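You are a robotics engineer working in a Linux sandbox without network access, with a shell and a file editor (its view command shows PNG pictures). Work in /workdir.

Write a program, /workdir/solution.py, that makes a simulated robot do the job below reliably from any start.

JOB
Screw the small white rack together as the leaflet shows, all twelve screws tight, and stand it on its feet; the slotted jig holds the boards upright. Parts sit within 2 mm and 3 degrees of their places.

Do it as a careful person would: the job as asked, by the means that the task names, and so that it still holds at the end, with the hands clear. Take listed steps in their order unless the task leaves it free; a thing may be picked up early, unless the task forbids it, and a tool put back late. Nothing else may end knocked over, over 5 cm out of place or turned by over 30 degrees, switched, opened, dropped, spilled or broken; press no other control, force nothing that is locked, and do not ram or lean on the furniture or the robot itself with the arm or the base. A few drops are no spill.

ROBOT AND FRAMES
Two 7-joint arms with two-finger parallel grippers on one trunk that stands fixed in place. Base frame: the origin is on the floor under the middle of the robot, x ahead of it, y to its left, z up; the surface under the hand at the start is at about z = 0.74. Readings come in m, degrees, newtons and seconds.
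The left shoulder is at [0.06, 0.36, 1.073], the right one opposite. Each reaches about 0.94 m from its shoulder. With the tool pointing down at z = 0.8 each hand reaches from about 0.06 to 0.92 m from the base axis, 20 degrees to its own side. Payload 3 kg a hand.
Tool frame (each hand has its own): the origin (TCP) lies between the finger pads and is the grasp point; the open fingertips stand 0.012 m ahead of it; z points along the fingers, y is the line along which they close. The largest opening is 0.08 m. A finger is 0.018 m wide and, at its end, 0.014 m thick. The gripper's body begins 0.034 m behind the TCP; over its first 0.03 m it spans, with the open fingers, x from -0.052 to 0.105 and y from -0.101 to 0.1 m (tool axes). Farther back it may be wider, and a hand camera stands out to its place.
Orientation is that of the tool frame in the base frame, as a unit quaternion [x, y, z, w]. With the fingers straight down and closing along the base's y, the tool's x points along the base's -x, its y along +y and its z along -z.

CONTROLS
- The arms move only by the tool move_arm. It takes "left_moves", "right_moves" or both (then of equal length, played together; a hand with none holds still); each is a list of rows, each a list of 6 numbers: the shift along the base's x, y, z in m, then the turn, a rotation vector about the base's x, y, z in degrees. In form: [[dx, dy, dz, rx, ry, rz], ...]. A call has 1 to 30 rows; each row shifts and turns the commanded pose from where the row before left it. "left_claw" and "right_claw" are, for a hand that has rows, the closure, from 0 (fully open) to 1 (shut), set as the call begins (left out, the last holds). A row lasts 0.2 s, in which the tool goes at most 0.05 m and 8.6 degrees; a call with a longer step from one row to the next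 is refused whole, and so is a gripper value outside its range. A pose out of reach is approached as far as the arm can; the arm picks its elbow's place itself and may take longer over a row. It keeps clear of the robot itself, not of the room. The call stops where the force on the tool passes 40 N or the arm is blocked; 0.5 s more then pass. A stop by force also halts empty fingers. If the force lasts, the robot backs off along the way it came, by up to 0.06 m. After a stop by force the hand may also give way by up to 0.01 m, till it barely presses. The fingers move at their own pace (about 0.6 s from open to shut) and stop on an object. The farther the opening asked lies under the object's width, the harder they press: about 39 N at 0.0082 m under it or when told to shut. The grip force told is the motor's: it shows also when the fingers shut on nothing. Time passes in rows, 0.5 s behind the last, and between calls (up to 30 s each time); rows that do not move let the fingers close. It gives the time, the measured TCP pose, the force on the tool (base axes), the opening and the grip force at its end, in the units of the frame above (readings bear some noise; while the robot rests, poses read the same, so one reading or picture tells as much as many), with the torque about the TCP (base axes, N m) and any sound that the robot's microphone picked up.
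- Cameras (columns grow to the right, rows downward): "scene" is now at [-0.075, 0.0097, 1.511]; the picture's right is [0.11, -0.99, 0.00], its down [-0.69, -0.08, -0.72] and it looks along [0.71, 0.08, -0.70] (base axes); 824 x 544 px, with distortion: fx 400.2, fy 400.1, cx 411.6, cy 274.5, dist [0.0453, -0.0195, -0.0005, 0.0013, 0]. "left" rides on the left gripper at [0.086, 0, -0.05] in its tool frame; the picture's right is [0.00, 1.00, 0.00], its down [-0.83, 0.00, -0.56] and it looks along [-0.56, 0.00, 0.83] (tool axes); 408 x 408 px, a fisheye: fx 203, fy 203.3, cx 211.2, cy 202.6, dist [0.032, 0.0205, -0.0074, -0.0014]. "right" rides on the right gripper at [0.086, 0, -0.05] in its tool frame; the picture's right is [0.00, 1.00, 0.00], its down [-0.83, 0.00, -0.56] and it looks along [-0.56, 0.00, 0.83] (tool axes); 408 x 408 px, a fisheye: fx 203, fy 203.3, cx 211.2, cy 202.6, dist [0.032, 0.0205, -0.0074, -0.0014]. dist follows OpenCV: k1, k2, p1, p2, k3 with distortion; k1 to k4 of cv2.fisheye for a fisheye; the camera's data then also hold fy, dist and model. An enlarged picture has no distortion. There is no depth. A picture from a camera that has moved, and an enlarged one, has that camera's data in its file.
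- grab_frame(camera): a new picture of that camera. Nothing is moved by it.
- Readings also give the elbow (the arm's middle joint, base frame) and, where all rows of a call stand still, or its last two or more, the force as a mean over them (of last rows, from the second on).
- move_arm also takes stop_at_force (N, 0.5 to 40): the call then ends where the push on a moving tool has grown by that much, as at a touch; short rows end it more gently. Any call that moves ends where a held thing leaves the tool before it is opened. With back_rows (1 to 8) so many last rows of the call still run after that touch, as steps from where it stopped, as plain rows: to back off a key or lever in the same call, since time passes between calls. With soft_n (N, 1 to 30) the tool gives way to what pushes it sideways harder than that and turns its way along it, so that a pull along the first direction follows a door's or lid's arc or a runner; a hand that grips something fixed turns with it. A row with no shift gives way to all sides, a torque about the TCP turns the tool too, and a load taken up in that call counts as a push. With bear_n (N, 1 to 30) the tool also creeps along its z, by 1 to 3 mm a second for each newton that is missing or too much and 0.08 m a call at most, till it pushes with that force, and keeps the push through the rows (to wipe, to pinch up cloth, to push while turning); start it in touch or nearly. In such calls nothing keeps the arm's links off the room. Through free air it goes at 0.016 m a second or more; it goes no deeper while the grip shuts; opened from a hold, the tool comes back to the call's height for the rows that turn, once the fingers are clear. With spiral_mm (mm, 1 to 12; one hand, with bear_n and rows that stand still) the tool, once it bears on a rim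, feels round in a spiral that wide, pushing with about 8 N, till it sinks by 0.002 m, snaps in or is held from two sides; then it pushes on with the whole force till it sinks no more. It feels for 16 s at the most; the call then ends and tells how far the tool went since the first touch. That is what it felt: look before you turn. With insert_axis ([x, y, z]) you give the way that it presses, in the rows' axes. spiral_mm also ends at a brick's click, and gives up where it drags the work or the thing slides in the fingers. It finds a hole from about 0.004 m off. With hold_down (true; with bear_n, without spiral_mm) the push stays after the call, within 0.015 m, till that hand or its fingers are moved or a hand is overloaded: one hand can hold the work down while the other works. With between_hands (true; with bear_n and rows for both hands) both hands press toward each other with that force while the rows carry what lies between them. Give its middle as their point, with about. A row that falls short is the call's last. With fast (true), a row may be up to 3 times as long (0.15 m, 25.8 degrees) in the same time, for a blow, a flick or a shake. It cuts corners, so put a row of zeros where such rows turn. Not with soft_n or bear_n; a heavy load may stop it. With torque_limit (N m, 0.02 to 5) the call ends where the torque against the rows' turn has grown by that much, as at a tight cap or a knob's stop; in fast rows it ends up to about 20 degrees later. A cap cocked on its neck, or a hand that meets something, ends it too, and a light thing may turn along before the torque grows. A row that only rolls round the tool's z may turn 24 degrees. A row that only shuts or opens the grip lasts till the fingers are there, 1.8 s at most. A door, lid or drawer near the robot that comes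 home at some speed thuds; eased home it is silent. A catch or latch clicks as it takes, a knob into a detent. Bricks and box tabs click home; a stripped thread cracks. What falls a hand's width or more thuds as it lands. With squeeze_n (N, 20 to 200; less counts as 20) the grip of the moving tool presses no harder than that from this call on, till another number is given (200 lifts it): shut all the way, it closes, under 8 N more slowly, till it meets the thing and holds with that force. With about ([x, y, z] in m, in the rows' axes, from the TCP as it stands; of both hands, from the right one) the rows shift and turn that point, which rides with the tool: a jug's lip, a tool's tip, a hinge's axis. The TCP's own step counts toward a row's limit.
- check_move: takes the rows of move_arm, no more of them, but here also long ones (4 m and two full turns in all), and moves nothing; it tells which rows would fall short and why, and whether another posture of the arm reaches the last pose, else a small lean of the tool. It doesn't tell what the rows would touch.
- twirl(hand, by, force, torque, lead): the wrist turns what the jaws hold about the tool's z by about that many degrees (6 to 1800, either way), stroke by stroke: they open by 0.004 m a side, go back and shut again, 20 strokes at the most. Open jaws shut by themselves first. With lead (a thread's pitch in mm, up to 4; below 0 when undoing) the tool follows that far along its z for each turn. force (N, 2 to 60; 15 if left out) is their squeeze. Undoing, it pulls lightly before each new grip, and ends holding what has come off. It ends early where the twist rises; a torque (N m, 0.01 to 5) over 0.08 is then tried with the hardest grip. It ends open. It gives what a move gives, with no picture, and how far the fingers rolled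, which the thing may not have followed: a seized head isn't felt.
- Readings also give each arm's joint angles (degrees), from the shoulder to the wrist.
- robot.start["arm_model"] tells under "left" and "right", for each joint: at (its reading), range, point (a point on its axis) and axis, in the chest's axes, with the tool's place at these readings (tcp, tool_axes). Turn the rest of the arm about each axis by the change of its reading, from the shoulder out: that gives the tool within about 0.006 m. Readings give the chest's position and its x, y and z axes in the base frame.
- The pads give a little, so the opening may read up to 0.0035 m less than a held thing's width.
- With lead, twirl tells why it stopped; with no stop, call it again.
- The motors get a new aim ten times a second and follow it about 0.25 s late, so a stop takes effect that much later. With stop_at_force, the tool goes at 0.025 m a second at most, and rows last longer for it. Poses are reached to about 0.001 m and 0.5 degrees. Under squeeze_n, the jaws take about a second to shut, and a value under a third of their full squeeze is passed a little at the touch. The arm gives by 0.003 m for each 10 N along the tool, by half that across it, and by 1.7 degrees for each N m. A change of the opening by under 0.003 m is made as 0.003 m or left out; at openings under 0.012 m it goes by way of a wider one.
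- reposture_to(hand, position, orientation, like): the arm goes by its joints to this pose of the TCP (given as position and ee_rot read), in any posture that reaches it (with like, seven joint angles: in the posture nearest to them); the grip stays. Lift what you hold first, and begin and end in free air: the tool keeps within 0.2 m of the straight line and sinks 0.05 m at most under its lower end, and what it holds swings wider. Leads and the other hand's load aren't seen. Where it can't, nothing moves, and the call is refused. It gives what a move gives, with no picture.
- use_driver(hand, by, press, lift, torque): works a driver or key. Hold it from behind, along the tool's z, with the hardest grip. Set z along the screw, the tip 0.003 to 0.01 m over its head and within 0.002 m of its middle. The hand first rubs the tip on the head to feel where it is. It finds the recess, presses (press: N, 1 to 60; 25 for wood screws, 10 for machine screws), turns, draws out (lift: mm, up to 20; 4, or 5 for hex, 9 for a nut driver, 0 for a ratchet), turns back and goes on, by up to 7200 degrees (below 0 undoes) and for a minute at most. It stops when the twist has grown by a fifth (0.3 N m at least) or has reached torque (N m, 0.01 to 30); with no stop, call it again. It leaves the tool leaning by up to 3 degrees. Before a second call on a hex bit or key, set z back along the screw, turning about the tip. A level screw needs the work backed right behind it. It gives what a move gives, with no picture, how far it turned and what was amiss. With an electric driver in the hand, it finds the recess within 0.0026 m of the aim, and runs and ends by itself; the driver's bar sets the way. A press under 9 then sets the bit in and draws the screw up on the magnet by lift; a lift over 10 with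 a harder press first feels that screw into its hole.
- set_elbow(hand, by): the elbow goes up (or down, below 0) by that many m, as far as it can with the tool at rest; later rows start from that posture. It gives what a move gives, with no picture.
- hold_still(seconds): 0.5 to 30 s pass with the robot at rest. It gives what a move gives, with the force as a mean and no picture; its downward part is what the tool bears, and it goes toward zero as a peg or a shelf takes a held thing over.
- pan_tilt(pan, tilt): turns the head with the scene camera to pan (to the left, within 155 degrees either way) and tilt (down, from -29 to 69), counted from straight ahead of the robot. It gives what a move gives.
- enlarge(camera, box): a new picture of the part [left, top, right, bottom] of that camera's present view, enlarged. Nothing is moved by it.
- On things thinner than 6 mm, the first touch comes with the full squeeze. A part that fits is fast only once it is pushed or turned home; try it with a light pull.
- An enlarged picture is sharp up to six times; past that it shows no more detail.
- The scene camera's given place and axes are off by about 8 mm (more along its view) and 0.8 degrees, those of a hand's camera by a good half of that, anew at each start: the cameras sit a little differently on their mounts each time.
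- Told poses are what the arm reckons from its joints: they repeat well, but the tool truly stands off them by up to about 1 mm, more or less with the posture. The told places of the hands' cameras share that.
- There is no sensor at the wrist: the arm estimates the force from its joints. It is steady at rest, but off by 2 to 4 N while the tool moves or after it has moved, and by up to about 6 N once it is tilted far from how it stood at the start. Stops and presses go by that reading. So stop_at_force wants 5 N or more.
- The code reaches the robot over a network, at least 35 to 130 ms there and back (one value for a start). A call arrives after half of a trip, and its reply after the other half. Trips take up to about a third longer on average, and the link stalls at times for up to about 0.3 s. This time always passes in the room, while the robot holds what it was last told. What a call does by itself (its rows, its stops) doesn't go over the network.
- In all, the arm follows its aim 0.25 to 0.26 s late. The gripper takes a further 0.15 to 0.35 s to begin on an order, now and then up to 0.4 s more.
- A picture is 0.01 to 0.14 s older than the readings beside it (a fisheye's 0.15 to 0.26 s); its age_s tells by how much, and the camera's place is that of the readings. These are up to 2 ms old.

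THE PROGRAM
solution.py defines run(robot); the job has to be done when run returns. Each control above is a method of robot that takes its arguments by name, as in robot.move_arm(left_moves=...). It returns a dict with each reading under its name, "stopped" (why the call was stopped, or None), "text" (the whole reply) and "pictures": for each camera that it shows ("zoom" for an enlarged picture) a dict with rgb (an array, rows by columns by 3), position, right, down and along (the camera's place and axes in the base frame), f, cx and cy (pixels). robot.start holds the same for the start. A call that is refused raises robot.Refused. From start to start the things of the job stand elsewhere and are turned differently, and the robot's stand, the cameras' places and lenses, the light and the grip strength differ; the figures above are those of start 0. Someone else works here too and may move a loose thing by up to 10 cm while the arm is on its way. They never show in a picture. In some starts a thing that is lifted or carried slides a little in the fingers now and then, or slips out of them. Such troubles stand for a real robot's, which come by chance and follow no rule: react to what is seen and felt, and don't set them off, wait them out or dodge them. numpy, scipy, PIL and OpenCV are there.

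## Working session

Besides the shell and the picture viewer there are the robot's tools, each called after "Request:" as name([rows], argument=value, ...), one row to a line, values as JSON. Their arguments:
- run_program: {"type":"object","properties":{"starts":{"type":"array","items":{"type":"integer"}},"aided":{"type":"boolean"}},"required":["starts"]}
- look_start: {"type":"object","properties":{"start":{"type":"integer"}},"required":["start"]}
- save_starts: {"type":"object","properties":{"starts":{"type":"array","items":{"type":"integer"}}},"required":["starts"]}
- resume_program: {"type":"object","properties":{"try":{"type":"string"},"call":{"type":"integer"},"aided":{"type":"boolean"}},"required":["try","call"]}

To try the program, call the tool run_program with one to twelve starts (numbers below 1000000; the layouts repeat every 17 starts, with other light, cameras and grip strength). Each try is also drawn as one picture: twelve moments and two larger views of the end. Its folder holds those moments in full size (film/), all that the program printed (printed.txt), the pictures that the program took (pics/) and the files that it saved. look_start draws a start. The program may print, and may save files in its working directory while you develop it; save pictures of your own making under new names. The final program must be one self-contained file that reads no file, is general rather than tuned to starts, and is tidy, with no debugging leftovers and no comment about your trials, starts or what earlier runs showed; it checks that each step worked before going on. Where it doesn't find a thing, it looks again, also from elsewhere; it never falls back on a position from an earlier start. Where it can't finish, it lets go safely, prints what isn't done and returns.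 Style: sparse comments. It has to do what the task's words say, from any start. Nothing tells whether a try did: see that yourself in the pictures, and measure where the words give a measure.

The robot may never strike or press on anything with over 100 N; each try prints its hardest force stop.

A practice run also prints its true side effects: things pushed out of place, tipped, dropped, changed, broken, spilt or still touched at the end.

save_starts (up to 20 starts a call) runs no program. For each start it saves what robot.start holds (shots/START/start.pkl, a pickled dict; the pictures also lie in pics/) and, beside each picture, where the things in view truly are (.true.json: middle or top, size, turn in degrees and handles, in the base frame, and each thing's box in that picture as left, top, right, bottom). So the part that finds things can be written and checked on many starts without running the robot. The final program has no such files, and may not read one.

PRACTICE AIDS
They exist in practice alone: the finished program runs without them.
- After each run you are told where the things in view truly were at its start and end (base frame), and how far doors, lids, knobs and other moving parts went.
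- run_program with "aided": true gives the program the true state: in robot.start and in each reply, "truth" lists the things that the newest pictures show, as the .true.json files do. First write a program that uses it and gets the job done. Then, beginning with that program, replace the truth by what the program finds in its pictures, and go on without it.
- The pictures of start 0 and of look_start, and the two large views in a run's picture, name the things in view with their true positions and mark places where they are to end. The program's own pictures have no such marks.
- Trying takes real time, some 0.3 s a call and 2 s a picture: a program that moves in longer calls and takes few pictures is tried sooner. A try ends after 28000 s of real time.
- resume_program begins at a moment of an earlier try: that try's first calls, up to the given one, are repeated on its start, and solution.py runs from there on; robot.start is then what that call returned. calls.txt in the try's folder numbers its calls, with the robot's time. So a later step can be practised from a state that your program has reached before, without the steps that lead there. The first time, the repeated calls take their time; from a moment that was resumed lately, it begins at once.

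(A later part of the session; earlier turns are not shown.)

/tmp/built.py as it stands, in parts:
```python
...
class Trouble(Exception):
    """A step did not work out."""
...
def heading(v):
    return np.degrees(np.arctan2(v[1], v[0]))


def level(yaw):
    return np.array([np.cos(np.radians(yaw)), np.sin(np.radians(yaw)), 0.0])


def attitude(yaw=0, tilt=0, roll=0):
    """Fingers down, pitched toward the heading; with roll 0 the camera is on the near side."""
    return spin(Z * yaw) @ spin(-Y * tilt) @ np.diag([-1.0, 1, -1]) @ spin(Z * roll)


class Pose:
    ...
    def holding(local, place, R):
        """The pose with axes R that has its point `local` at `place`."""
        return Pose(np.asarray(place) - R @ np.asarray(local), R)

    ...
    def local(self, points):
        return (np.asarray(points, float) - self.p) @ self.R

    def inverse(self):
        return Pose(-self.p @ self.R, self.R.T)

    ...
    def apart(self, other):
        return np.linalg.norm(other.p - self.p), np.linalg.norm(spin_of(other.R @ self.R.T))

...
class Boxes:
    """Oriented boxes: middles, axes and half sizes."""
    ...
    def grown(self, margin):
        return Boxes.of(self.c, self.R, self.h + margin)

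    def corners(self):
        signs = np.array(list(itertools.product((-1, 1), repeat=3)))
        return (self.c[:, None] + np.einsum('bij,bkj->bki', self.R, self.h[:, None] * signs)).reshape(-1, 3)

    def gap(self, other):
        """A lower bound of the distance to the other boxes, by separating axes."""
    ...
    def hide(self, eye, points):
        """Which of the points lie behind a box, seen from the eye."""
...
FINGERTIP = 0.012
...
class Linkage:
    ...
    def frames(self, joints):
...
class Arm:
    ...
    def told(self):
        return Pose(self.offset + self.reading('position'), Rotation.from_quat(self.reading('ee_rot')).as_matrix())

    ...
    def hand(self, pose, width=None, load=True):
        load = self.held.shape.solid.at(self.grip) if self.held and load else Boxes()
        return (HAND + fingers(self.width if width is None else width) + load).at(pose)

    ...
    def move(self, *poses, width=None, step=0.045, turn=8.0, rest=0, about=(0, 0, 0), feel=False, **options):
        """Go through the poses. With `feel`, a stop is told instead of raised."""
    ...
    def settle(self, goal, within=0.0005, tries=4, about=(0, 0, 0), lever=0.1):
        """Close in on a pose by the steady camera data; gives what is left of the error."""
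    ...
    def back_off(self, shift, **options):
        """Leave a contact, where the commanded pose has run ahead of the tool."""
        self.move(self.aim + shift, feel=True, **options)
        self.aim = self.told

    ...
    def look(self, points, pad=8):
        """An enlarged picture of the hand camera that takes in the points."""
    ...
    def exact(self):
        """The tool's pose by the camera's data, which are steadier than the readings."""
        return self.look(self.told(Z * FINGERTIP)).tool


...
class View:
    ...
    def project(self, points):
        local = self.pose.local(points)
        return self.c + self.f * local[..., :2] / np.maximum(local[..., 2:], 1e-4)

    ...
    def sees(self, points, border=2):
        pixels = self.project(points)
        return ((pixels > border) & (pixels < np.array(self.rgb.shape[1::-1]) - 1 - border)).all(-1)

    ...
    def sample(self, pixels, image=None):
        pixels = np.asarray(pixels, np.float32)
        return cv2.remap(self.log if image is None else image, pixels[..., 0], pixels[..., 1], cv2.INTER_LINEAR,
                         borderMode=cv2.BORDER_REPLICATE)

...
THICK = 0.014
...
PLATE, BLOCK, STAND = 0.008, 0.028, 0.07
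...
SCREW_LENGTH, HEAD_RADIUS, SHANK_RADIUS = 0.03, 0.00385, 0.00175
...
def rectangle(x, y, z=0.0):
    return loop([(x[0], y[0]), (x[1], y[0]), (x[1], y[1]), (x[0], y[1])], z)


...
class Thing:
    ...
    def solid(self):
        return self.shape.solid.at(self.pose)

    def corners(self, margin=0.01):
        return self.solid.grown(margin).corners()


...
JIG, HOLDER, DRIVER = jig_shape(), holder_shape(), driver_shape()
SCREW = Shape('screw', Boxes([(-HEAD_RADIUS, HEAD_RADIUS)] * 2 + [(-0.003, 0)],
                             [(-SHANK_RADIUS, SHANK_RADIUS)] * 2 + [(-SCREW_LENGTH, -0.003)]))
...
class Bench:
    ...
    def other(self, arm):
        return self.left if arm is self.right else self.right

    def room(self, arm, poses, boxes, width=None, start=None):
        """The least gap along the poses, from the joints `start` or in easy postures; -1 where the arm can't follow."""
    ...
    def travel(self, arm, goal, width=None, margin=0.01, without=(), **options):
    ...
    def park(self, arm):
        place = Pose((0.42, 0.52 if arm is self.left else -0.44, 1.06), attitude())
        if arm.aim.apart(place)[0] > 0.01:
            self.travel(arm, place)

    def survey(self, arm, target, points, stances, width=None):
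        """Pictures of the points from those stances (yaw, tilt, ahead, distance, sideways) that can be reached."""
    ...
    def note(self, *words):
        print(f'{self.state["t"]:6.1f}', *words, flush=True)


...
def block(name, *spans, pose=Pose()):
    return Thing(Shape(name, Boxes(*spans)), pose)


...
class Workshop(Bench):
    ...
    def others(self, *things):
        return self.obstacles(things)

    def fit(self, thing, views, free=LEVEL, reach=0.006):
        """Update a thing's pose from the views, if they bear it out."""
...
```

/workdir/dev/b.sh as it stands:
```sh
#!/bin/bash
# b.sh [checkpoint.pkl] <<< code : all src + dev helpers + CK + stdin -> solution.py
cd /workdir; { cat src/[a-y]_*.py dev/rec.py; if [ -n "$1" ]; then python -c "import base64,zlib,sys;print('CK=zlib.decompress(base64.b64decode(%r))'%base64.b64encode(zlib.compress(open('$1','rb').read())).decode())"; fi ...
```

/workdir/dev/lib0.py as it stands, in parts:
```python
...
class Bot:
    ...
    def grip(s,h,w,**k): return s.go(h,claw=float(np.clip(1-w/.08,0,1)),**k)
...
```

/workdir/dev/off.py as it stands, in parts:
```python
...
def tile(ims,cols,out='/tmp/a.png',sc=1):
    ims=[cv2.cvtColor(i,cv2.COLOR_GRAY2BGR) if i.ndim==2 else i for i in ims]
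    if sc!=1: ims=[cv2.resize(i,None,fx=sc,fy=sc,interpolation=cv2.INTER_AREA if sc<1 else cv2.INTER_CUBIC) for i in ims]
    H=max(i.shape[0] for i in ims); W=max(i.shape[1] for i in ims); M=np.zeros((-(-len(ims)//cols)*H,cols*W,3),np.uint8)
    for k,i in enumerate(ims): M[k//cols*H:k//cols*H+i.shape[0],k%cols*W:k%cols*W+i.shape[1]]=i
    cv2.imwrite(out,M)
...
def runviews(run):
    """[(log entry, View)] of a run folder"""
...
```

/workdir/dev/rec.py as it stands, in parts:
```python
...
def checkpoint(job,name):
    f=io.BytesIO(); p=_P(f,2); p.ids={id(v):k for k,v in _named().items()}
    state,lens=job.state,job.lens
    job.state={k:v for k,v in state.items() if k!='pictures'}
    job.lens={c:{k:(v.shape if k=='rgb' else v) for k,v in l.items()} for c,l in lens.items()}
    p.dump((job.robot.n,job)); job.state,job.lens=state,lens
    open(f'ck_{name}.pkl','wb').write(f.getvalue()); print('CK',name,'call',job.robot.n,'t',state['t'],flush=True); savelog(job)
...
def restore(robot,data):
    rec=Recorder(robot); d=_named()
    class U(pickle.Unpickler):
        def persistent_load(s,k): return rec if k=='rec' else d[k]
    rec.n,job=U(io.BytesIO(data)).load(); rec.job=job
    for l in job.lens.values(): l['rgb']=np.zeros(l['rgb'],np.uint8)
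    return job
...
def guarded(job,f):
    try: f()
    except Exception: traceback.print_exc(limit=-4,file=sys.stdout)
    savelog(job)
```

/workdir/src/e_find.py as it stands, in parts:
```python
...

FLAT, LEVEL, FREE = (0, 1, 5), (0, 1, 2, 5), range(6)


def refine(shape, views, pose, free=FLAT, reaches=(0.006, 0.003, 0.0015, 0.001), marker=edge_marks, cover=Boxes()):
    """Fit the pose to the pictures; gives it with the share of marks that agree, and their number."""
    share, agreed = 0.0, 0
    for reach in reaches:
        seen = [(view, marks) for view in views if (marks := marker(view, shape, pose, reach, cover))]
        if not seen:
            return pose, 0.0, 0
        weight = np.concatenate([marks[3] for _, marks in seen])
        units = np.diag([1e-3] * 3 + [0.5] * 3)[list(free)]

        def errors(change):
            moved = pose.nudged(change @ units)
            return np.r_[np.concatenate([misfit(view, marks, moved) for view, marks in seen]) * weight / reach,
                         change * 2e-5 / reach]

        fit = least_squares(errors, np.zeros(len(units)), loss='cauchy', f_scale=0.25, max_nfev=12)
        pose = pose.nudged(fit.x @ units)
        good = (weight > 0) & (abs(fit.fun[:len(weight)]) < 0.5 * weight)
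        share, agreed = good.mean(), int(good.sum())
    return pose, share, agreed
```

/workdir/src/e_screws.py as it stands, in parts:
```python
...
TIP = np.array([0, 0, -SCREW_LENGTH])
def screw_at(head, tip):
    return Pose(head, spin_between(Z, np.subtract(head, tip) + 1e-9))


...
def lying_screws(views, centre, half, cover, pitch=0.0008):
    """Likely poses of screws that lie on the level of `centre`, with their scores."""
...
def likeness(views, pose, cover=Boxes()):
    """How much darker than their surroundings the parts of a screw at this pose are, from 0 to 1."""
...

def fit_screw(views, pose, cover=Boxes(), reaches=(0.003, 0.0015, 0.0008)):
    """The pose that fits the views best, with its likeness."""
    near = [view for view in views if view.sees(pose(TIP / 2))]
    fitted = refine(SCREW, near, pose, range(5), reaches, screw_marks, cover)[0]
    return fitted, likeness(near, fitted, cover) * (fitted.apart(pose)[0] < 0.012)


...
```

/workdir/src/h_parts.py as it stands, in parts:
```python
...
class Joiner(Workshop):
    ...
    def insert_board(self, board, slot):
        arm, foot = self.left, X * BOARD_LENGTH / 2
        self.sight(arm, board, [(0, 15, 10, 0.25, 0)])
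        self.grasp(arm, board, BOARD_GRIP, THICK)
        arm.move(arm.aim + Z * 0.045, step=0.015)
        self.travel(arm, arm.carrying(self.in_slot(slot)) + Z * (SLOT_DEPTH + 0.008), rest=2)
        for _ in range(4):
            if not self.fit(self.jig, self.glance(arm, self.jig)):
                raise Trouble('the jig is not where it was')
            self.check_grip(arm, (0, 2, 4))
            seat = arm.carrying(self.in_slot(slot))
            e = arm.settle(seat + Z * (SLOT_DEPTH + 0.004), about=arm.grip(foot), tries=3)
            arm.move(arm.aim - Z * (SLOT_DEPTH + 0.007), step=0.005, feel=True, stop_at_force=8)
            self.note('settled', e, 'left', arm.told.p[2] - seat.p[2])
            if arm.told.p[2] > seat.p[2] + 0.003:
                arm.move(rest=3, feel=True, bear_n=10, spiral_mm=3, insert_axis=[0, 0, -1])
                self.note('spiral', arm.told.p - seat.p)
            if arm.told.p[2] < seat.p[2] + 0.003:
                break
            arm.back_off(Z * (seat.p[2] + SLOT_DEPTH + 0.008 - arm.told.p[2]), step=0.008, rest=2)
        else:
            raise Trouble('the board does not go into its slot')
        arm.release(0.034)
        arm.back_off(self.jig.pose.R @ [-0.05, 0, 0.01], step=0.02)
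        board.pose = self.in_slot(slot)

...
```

View /tmp/a.png

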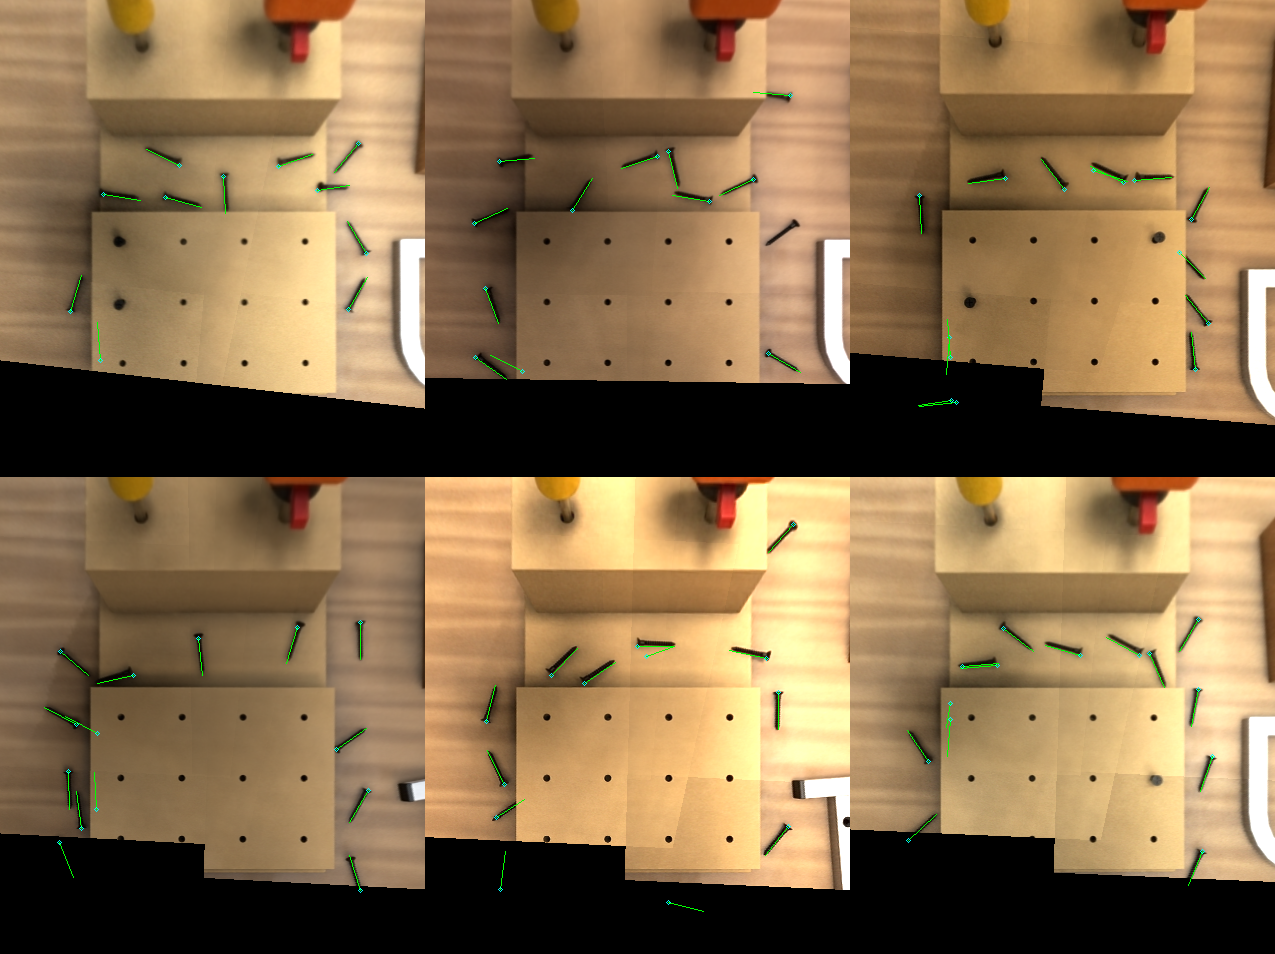

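```bash
cd /workdir && python - <<'EOF'
def sub(f,a,b,n=1):
    s=open(f).read(); assert a in s,(f,a); open(f,'w').write(s.replace(a,b,n))
sub('src/e_find.py','''FLAT, LEVEL, FREE = (0, 1, 5), (0, 1, 2, 5), range(6)
''','''def freedom(pose, shifts=(), turns=()):
    """Unit steps of a pose along and about directions of the base frame."""
    return np.array([np.r_[way @ pose.R * 1e-3, 0, 0, 0] for way in shifts]
                    + [np.r_[0, 0, 0, way @ pose.R * 0.5] for way in turns])


FREE = np.diag([1e-3] * 3 + [0.5] * 3)
FLAT, LEVEL = FREE[[0, 1, 5]], FREE[[0, 1, 2, 5]]
''')
sub('src/e_find.py','''        units = np.diag([1e-3] * 3 + [0.5] * 3)[list(free)]

''','''
''')
s=open('src/e_find.py').read(); a=s.index('def refine'); s=s[:a]+s[a:].replace('units','free'); open('src/e_find.py','w').write(s)
sub('src/h_parts.py','(0, 2, 4)','FREE[[0, 2, 4]]')
s=open('src/e_screws.py').read()
a=s.index('def fit_screw')
s=s[:a]+'''def fit_screw(views, pose, cover=Boxes(), free=FREE[:5], reaches=(0.003, 0.0015, 0.0008)):
    """The pose that fits the views best, with its likeness."""
    near = [view for view in views if view.sees(pose(TIP / 2))]
    fitted = refine(SCREW, near, pose, free, reaches, screw_marks, cover)[0]
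    return fitted, likeness(near, fitted, cover) * (fitted.apart(pose)[0] < 0.012)


def overlap(screw, other):
    """The share of a screw's length that runs inside another."""
    distances = np.linalg.norm(screw(np.linspace(0, TIP, 11))[:, None] - other(np.linspace(0, TIP, 31)), axis=2)
    return (distances.min(1) < 0.003).mean()


def head_shows(views, head, cover=Boxes()):
    """How clearly the dark head of an upright screw shows at a place, from 0 to 1."""
    spokes = np.array([level(yaw) for yaw in range(0, 360, 20)])
    shares = []
    for view in views:
        if view.sees(head + spokes * 0.007).all() and not cover.hide(view.pose.p, head[None])[0]:
            inner, outer = view.sample(view.project(head + spokes * np.array([0.0022, 0.0065])[:, None, None])).mean(2)
            shares.append((np.median(outer) - inner > 0.35).mean())
    return np.mean(shares) if shares else 0.0
'''
open('src/e_screws.py','w').write(s)
EOF
cat > src/i_screws.py <<'EOF'


# ---------------------------------------------------------------- handling screws

HEAD_WIDTH = 0.0066
CARRY_TILT = 25


def tiles(arm, pose, half, size=0.19):
    """Close pictures that cover a rectangle."""
    xs, ys = (np.linspace(-h, h, 1 + int(np.ceil(2 * h / size))) for h in half)
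    return [arm.look(pose(rectangle(x, y)[:, 0]), 6) for x in zip(xs, xs[1:]) for y in zip(ys, ys[1:])]


def stands(screw):
    return screw.R[2, 2] > 0.9


def pinches(screw, floors):
    """Tool poses that take a lying screw by its head, as (cost, pose, opening), the best first.

    A screw that lies askew is swung into line by the pads as they shut."""
    spine = screw(np.linspace(0, TIP, 31))
    radii = np.interp(np.arange(31), [0, 1, 4], [HEAD_RADIUS, HEAD_RADIUS, SHANK_RADIUS])
    head, way = screw(-Z * 0.0006), heading(-screw.R[:, 2])
    found = []
    for floor, skew, back, tilt, offset in itertools.product(
            floors, range(-90, 90, 10), (0, 180), (0, 9, -9, 16, -16), (0, -0.003, 0.003, -0.006, 0.006)):
        R, slope = attitude(way + skew + back, tilt), np.sin(np.radians(tilt))
        flat = attitude(way + skew + back)
        x, y, _ = ((spine - head) @ flat + X * offset).T
        edge = floor + 0.009 * abs(slope) - np.clip(x, -0.009, 0.009) * slope
        between = abs(x) < 0.0105 + radii
        last = np.nonzero(between)[0][-1]
        bite = head[2] - edge[0]
        if not 0.002 < bite < 0.012:
            continue
        low, high = (y - radii)[between].min(), (y + radii)[between].max()
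        cost = ((skew / 35) ** 2 + (tilt / 14) ** 2 + (offset / 0.004) ** 2 + 0.3 * (back == 0) + 3 * (abs(x[-1]) < 0.012)
                + abs(skew) / 30 * max(0, edge[last] + 0.0005 - spine[last, 2]) / 0.0005)
        pad = np.array([offset, -(low + high) / 2, FINGERTIP - bite])
        found.append((cost, Pose.holding(pad, head, R), max(high - low + 0.005, 0.013)))
    return sorted(found, key=lambda pinch: pinch[0])


class Fitter(Joiner):
    """Finds the screws and puts them into holes."""

    def floors(self):
        return self.table + np.array([0, PLATE, BLOCK])

    def floor_at(self, point):
        inside = [(abs(self.holder.pose.local(point) - c) < h)[:2].all() for c, h in zip(HOLDER.solid.c, HOLDER.solid.h)]
        return self.table + (STAND if inside[2] else BLOCK if inside[1] else PLATE if inside[0] else 0)

    def count_screws(self, views):
        holder, cover = self.holder.pose, self.others(*self.screws).grown([0.0012, 0.0012, -0.001])
        found = [Pose(head) for head in holder(HOLDER.holes) + Z * (PLATE + SCREW_LENGTH - BLOCK)
                 if head_shows(views, head, cover) > 0.75]
        fits = [fit_screw(views, pose, cover)
                for height, half in ((0, (0.24, 0.2)), (PLATE, (0.15, 0.1)), (BLOCK, (0.15, 0.1)))
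                for pose, _ in lying_screws(views, holder.p + Z * height, half, cover)]
        for pose, score in sorted(fits, key=lambda fit: -fit[1]):
            lowest = min(end[2] - self.floor_at(end) for end in (pose.p, pose(TIP)))
            if score > 0.72 and -0.003 < lowest < 0.007 and all(overlap(pose, other) < 0.5 for other in found):
                found.append(pose)
        return found

    def scan_holder(self):
        arm, holder = self.right, self.holder
        views = []
        for ahead, sideways in ((-0.03, 0.15), (0.04, 0.03), (-0.03, -0.15)):
            self.survey(arm, holder.pose([ahead, sideways, 0]), holder.corners(), [(0, 15, -1, 0.31, 0)])
            views += tiles(arm, holder.pose @ Pose(-X * 0.025), (0.19, 0.18))
        if not self.fit(holder, views, reach=0.008):
            raise Trouble('the screw holder is not where it was')
        self.things = [thing for thing in self.things if thing.shape is not SCREW]
        self.things += [Thing(SCREW, pose) for pose in self.count_screws(views)]

    @property
    def screws(self):
        return [thing for thing in self.things if thing.shape is SCREW]

    def plan_pinch(self, screw, limit=12):
        arm, boxes = self.right, self.others(screw)
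        for cost, pose, opening in pinches(screw.pose, self.floors()):
            if cost > limit:
                break
            if (arm.hand(pose + Z * 0.003, opening).gap(boxes) > 0.0015
                    and self.room(arm, [pose + Z * z for z in (0.003, 0.02, 0.04)], boxes, opening) > 0.0015):
                return cost, pose, opening
        return None

    def rest(self, pose):
        """A lying screw's pose with its ends put on the floor under them, where they nearly are."""
        ends = [end + Z * (gap if abs(gap := self.floor_at(end) + height - end[2]) < 0.003 else 0)
                for end, height in ((pose.p, HEAD_RADIUS), (pose(TIP), SHANK_RADIUS))]
        return screw_at(*ends)

    def pinch(self, screw):
        arm = self.right
        screw.pose = self.rest(screw.pose)
        cost, pose, opening = self.plan_pinch(screw)
        self.note('pinch', round(cost, 1), pose.local(screw.pose([[0, 0, 0], TIP])).round(4).tolist(), opening)
        self.travel(arm, pose + Z * 0.03, width=opening, rest=2)
        view = arm.look(screw.corners(0.008))
        fitted, score = fit_screw([view], screw.pose, self.others(screw) + arm.hand(view.tool), freedom(screw.pose, (X, Y), [Z]))
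        self.note('hover', score, (fitted.p - screw.pose.p) * 1e3, arm.width)
        if score < 0.5:
            raise Trouble('the screw is not where it was')
        pose = fitted @ screw.pose.inverse() @ pose
        screw.pose = fitted
        arm.move(pose + Z * 0.008, step=0.012, rest=2)
        arm.settle(pose + Z * 0.006, 0.0008, 1, lever=0.01)
        arm.move(arm.aim - Z * 0.011, step=0.003, feel=True, stop_at_force=6)
        self.note('down', (arm.exact().p - pose.p) * 1e3)
        arm.move(width=0, squeeze_n=20, feel=True)
        self.note('width', arm.width)
        arm.held, arm.grip, arm.held_width = screw, arm.told.inverse() @ screw.pose, arm.width
        arm.back_off(Z * 0.03, step=0.012, rest=2)
        arm.look(arm.told(Boxes([(-0.035, 0.035), (-0.015, 0.015), (0, 0.02)]).corners()))

    def pivot(self):
        """Swing the pinched screw upright by drawing it over an edge of the holder's block."""
        arm, holder = self.right, self.holder.pose
        head = arm.grip.p
        if arm.grip(TIP)[0] > head[0]:
            edge, yaw, roll, last = holder([-0.0025, 0, BLOCK]), holder.yaw + 180, 180, -CARRY_TILT
        else:
            edge, yaw, roll, last = holder([-0.1375, 0, BLOCK]), holder.yaw, 0, CARRY_TILT
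        path = [Pose.holding(head, edge - level(yaw) * back + Z * up, attitude(yaw, -33, roll))
                for back, up in ((0.032, 0.008), (0.022, 0.01), (0.014, 0.017), (0.002, 0.021))]
        self.travel(arm, path[0] + Z * 0.025, margin=0.004)
        arm.move(path[0], step=0.012)
        arm.move(*path[1:], Pose.holding(head, path[-1](head), attitude(yaw, last, roll)), step=0.004, turn=6, about=head)
        arm.move(arm.aim + Z * 0.025 - level(yaw) * 0.004, step=0.012, rest=2)
        arm.grip = Pose(head, arm.aim.R.T)
        arm.look(arm.told(Boxes([(-0.015, 0.025), (-0.015, 0.015), (0, 0.04)]).corners()))
EOF
dev/b.sh runs/021_start18/ck_frame.pkl <<'EOF'
def run(robot):
    j=restore(robot,CK); j.__class__=Fitter; L,R=j.left,j.right
    def go():
        j.shelves.pose=j.frames[0].pose-Z*THICK
        j.park(L); j.robot.tag='scan'; j.scan_holder(); checkpoint(j,'scan')
        P=[(j.plan_pinch(s),s) for s in j.screws]; print([(s.pose.p[:2].round(3).tolist(),p and round(p[0],1)) for p,s in P])
        j.robot.tag='pick'
        s=min((p for p in P if p[0]),key=lambda p:p[0][0])[1]
        j.pinch(s); j.pivot(); print(R.width); checkpoint(j,'pivot')
    guarded(j,go)
EOF
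```

```text
(no output)
```

Request:
resume_program(try="021_start18", call=227, aided=true)

```text
start 18: the program ran to its end; ended at 303 s after 37 calls; force stops 0; side effects: dr wood9 is still touched; picture: runs/023_start18/film.png
truly, at the start (base frame, m): small ladder frame middle [0.645, 0.0, 0.747], turned -90.0 degrees; small shelf board middle [0.75, 0.464, 0.795], turned -4.0 degrees; small shelf board middle [0.746, 0.415, 0.795], turned -4.0 degrees; small shelf board middle [0.743, 0.365, 0.795], turned -4.0 degrees; small ladder frame middle [0.735, 0.258, 0.765], turned -4.0 degrees; black screw middle [0.646, -0.18, 0.743], turned 124.0 degrees; slotted jig middle [0.787, 0.015, 0.76], turned -91.0 degrees; shelf board insert middle [0.741, 0.34, 0.755], turned -94.0 degrees; screw holder middle [0.73, -0.3, 0.775], turned -90.0 degrees; cross screwdriver middle [0.824, -0.345, 0.843], turned -90.0 degrees; electric cross screwdriver middle [0.822, -0.256, 0.901], turned -90.0 degrees; way bar (green end pushed in: it drives in; red: o middle [0.817, -0.256, 0.85], slid to 0.005 (shut -0.005, open 0.005); electric cross screwdriver shaft middle [0.823, -0.255, 0.797], turned to -0.1 degrees (shut 0.0, open 360.0)
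truly, at the end (base frame, m): small ladder frame middle [0.623, 0.035, 0.925], turned 91.0 degrees; small shelf board middle [0.623, 0.115, 0.833], turned -88.0 degrees; small shelf board middle [0.625, 0.015, 0.833], turned -90.0 degrees; small shelf board middle [0.626, -0.084, 0.833], turned 91.0 degrees; small ladder frame middle [0.735, 0.258, 0.765], turned -4.0 degrees; black screw middle [0.646, -0.18, 0.743], turned 124.0 degrees; black screw middle [0.773, -0.368, 0.751], turned 7.0 degrees; black screw middle [0.786, -0.195, 0.743], turned -68.0 degrees; black screw middle [0.766, -0.416, 0.743], turned 179.0 degrees; black screw middle [0.733, -0.3, 0.798], turned -170.0 degrees; black screw middle [0.747, -0.278, 0.751], turned -20.0 degrees; black screw middle [0.73, -0.414, 0.743], turned 14.0 degrees; black screw middle [0.764, -0.339, 0.751], turned 34.0 degrees; screw holder middle [0.73, -0.3, 0.775], turned -90.0 degrees; way bar (green end pushed in: it drives in; red: o middle [0.817, -0.256, 0.85], slid to 0.005 (shut -0.005, open 0.005); electric cross screwdriver shaft middle [0.823, -0.255, 0.797], turned to -0.1 degrees (shut 0.0, open 360.0)
truly, parts that move: way bar (green end pushed in: it drives in; red: o slides from -5 (shut) to 5 (open) mm: 5 at the start, 5 to 5 on the way, 5 at the end; electric cross screwdriver shaft turns from 0 (shut) to 360 (open) degrees: -0.1 at the start, -0.1 to -0.1 on the way, -0.1 at the end; desk fan speed dial turns from 0 (shut) to 120 (open) degrees: 0 at the start, 0 to 0 on the way, 0 at the end
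 263.0 fit holder True 1808 0.66 [ 0.7281 -0.2988  0.7389] [ 0.    0.   -0.09]
CK scan call 248 t 263.0
[([0.725, -0.428], None), ([0.624, -0.425], np.float64(0.0)), ([0.638, -0.192], None), ([0.742, -0.191], None), ([0.684, -0.179], None), ([0.766, -0.353], None), ([0.753, -0.327], None), ([0.794, -0.182], None), ([0.772, -0.428], np.float64(5.0)), ([0.733, -0.209], None), ([0.734, -0.286], None), ([0.77, -0.368], None), ([0.729, -0.293], None), ([0.703, -0.197], None)]
 263.0 pinch 0.0 [[-0.0006, 0.0, 0.0081], [0.0293, 0.0, 0.0102]] 0.013
 285.0 hover 0.8724193572998047 [ 0.4328 -1.0081  0.    ] 0.013
 289.2 down [0.5314 0.5448 0.2253]
 290.9 width 0.0065
0.0065
CK pivot call 264 t 302.6
```

```bash
cd /workdir && cat > /tmp/t.py <<'EOF'
exec(open('/workdir/dev/off.py').read())
V=runviews('runs/023_start18'); print([(l['tag'],l['cam']) for l,v in V[-6:]])
print([t for t in V[-1][0]['truth'] if t['name']=='black screw' and t['centre'][2]>.78])
tile([v.rgb[:,:,::-1] for l,v in (V[-6],V[-2],V[-1])],3,sc=1.1)
EOF
python /tmp/t.py
```

```text
[('pick', 'right'), ('pick', 'right'), ('pick', 'right'), ('pick', 'right'), ('pick', 'right'), ('pick', 'right')]
[{'name': 'black screw', 'centre': [0.733, -0.3, 0.798], 'size': [0.008, 0.008, 0.03], 'yaw': -170.0, 'tilt': 5, 'foot_top_z': [0.783, 0.814]}]
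```

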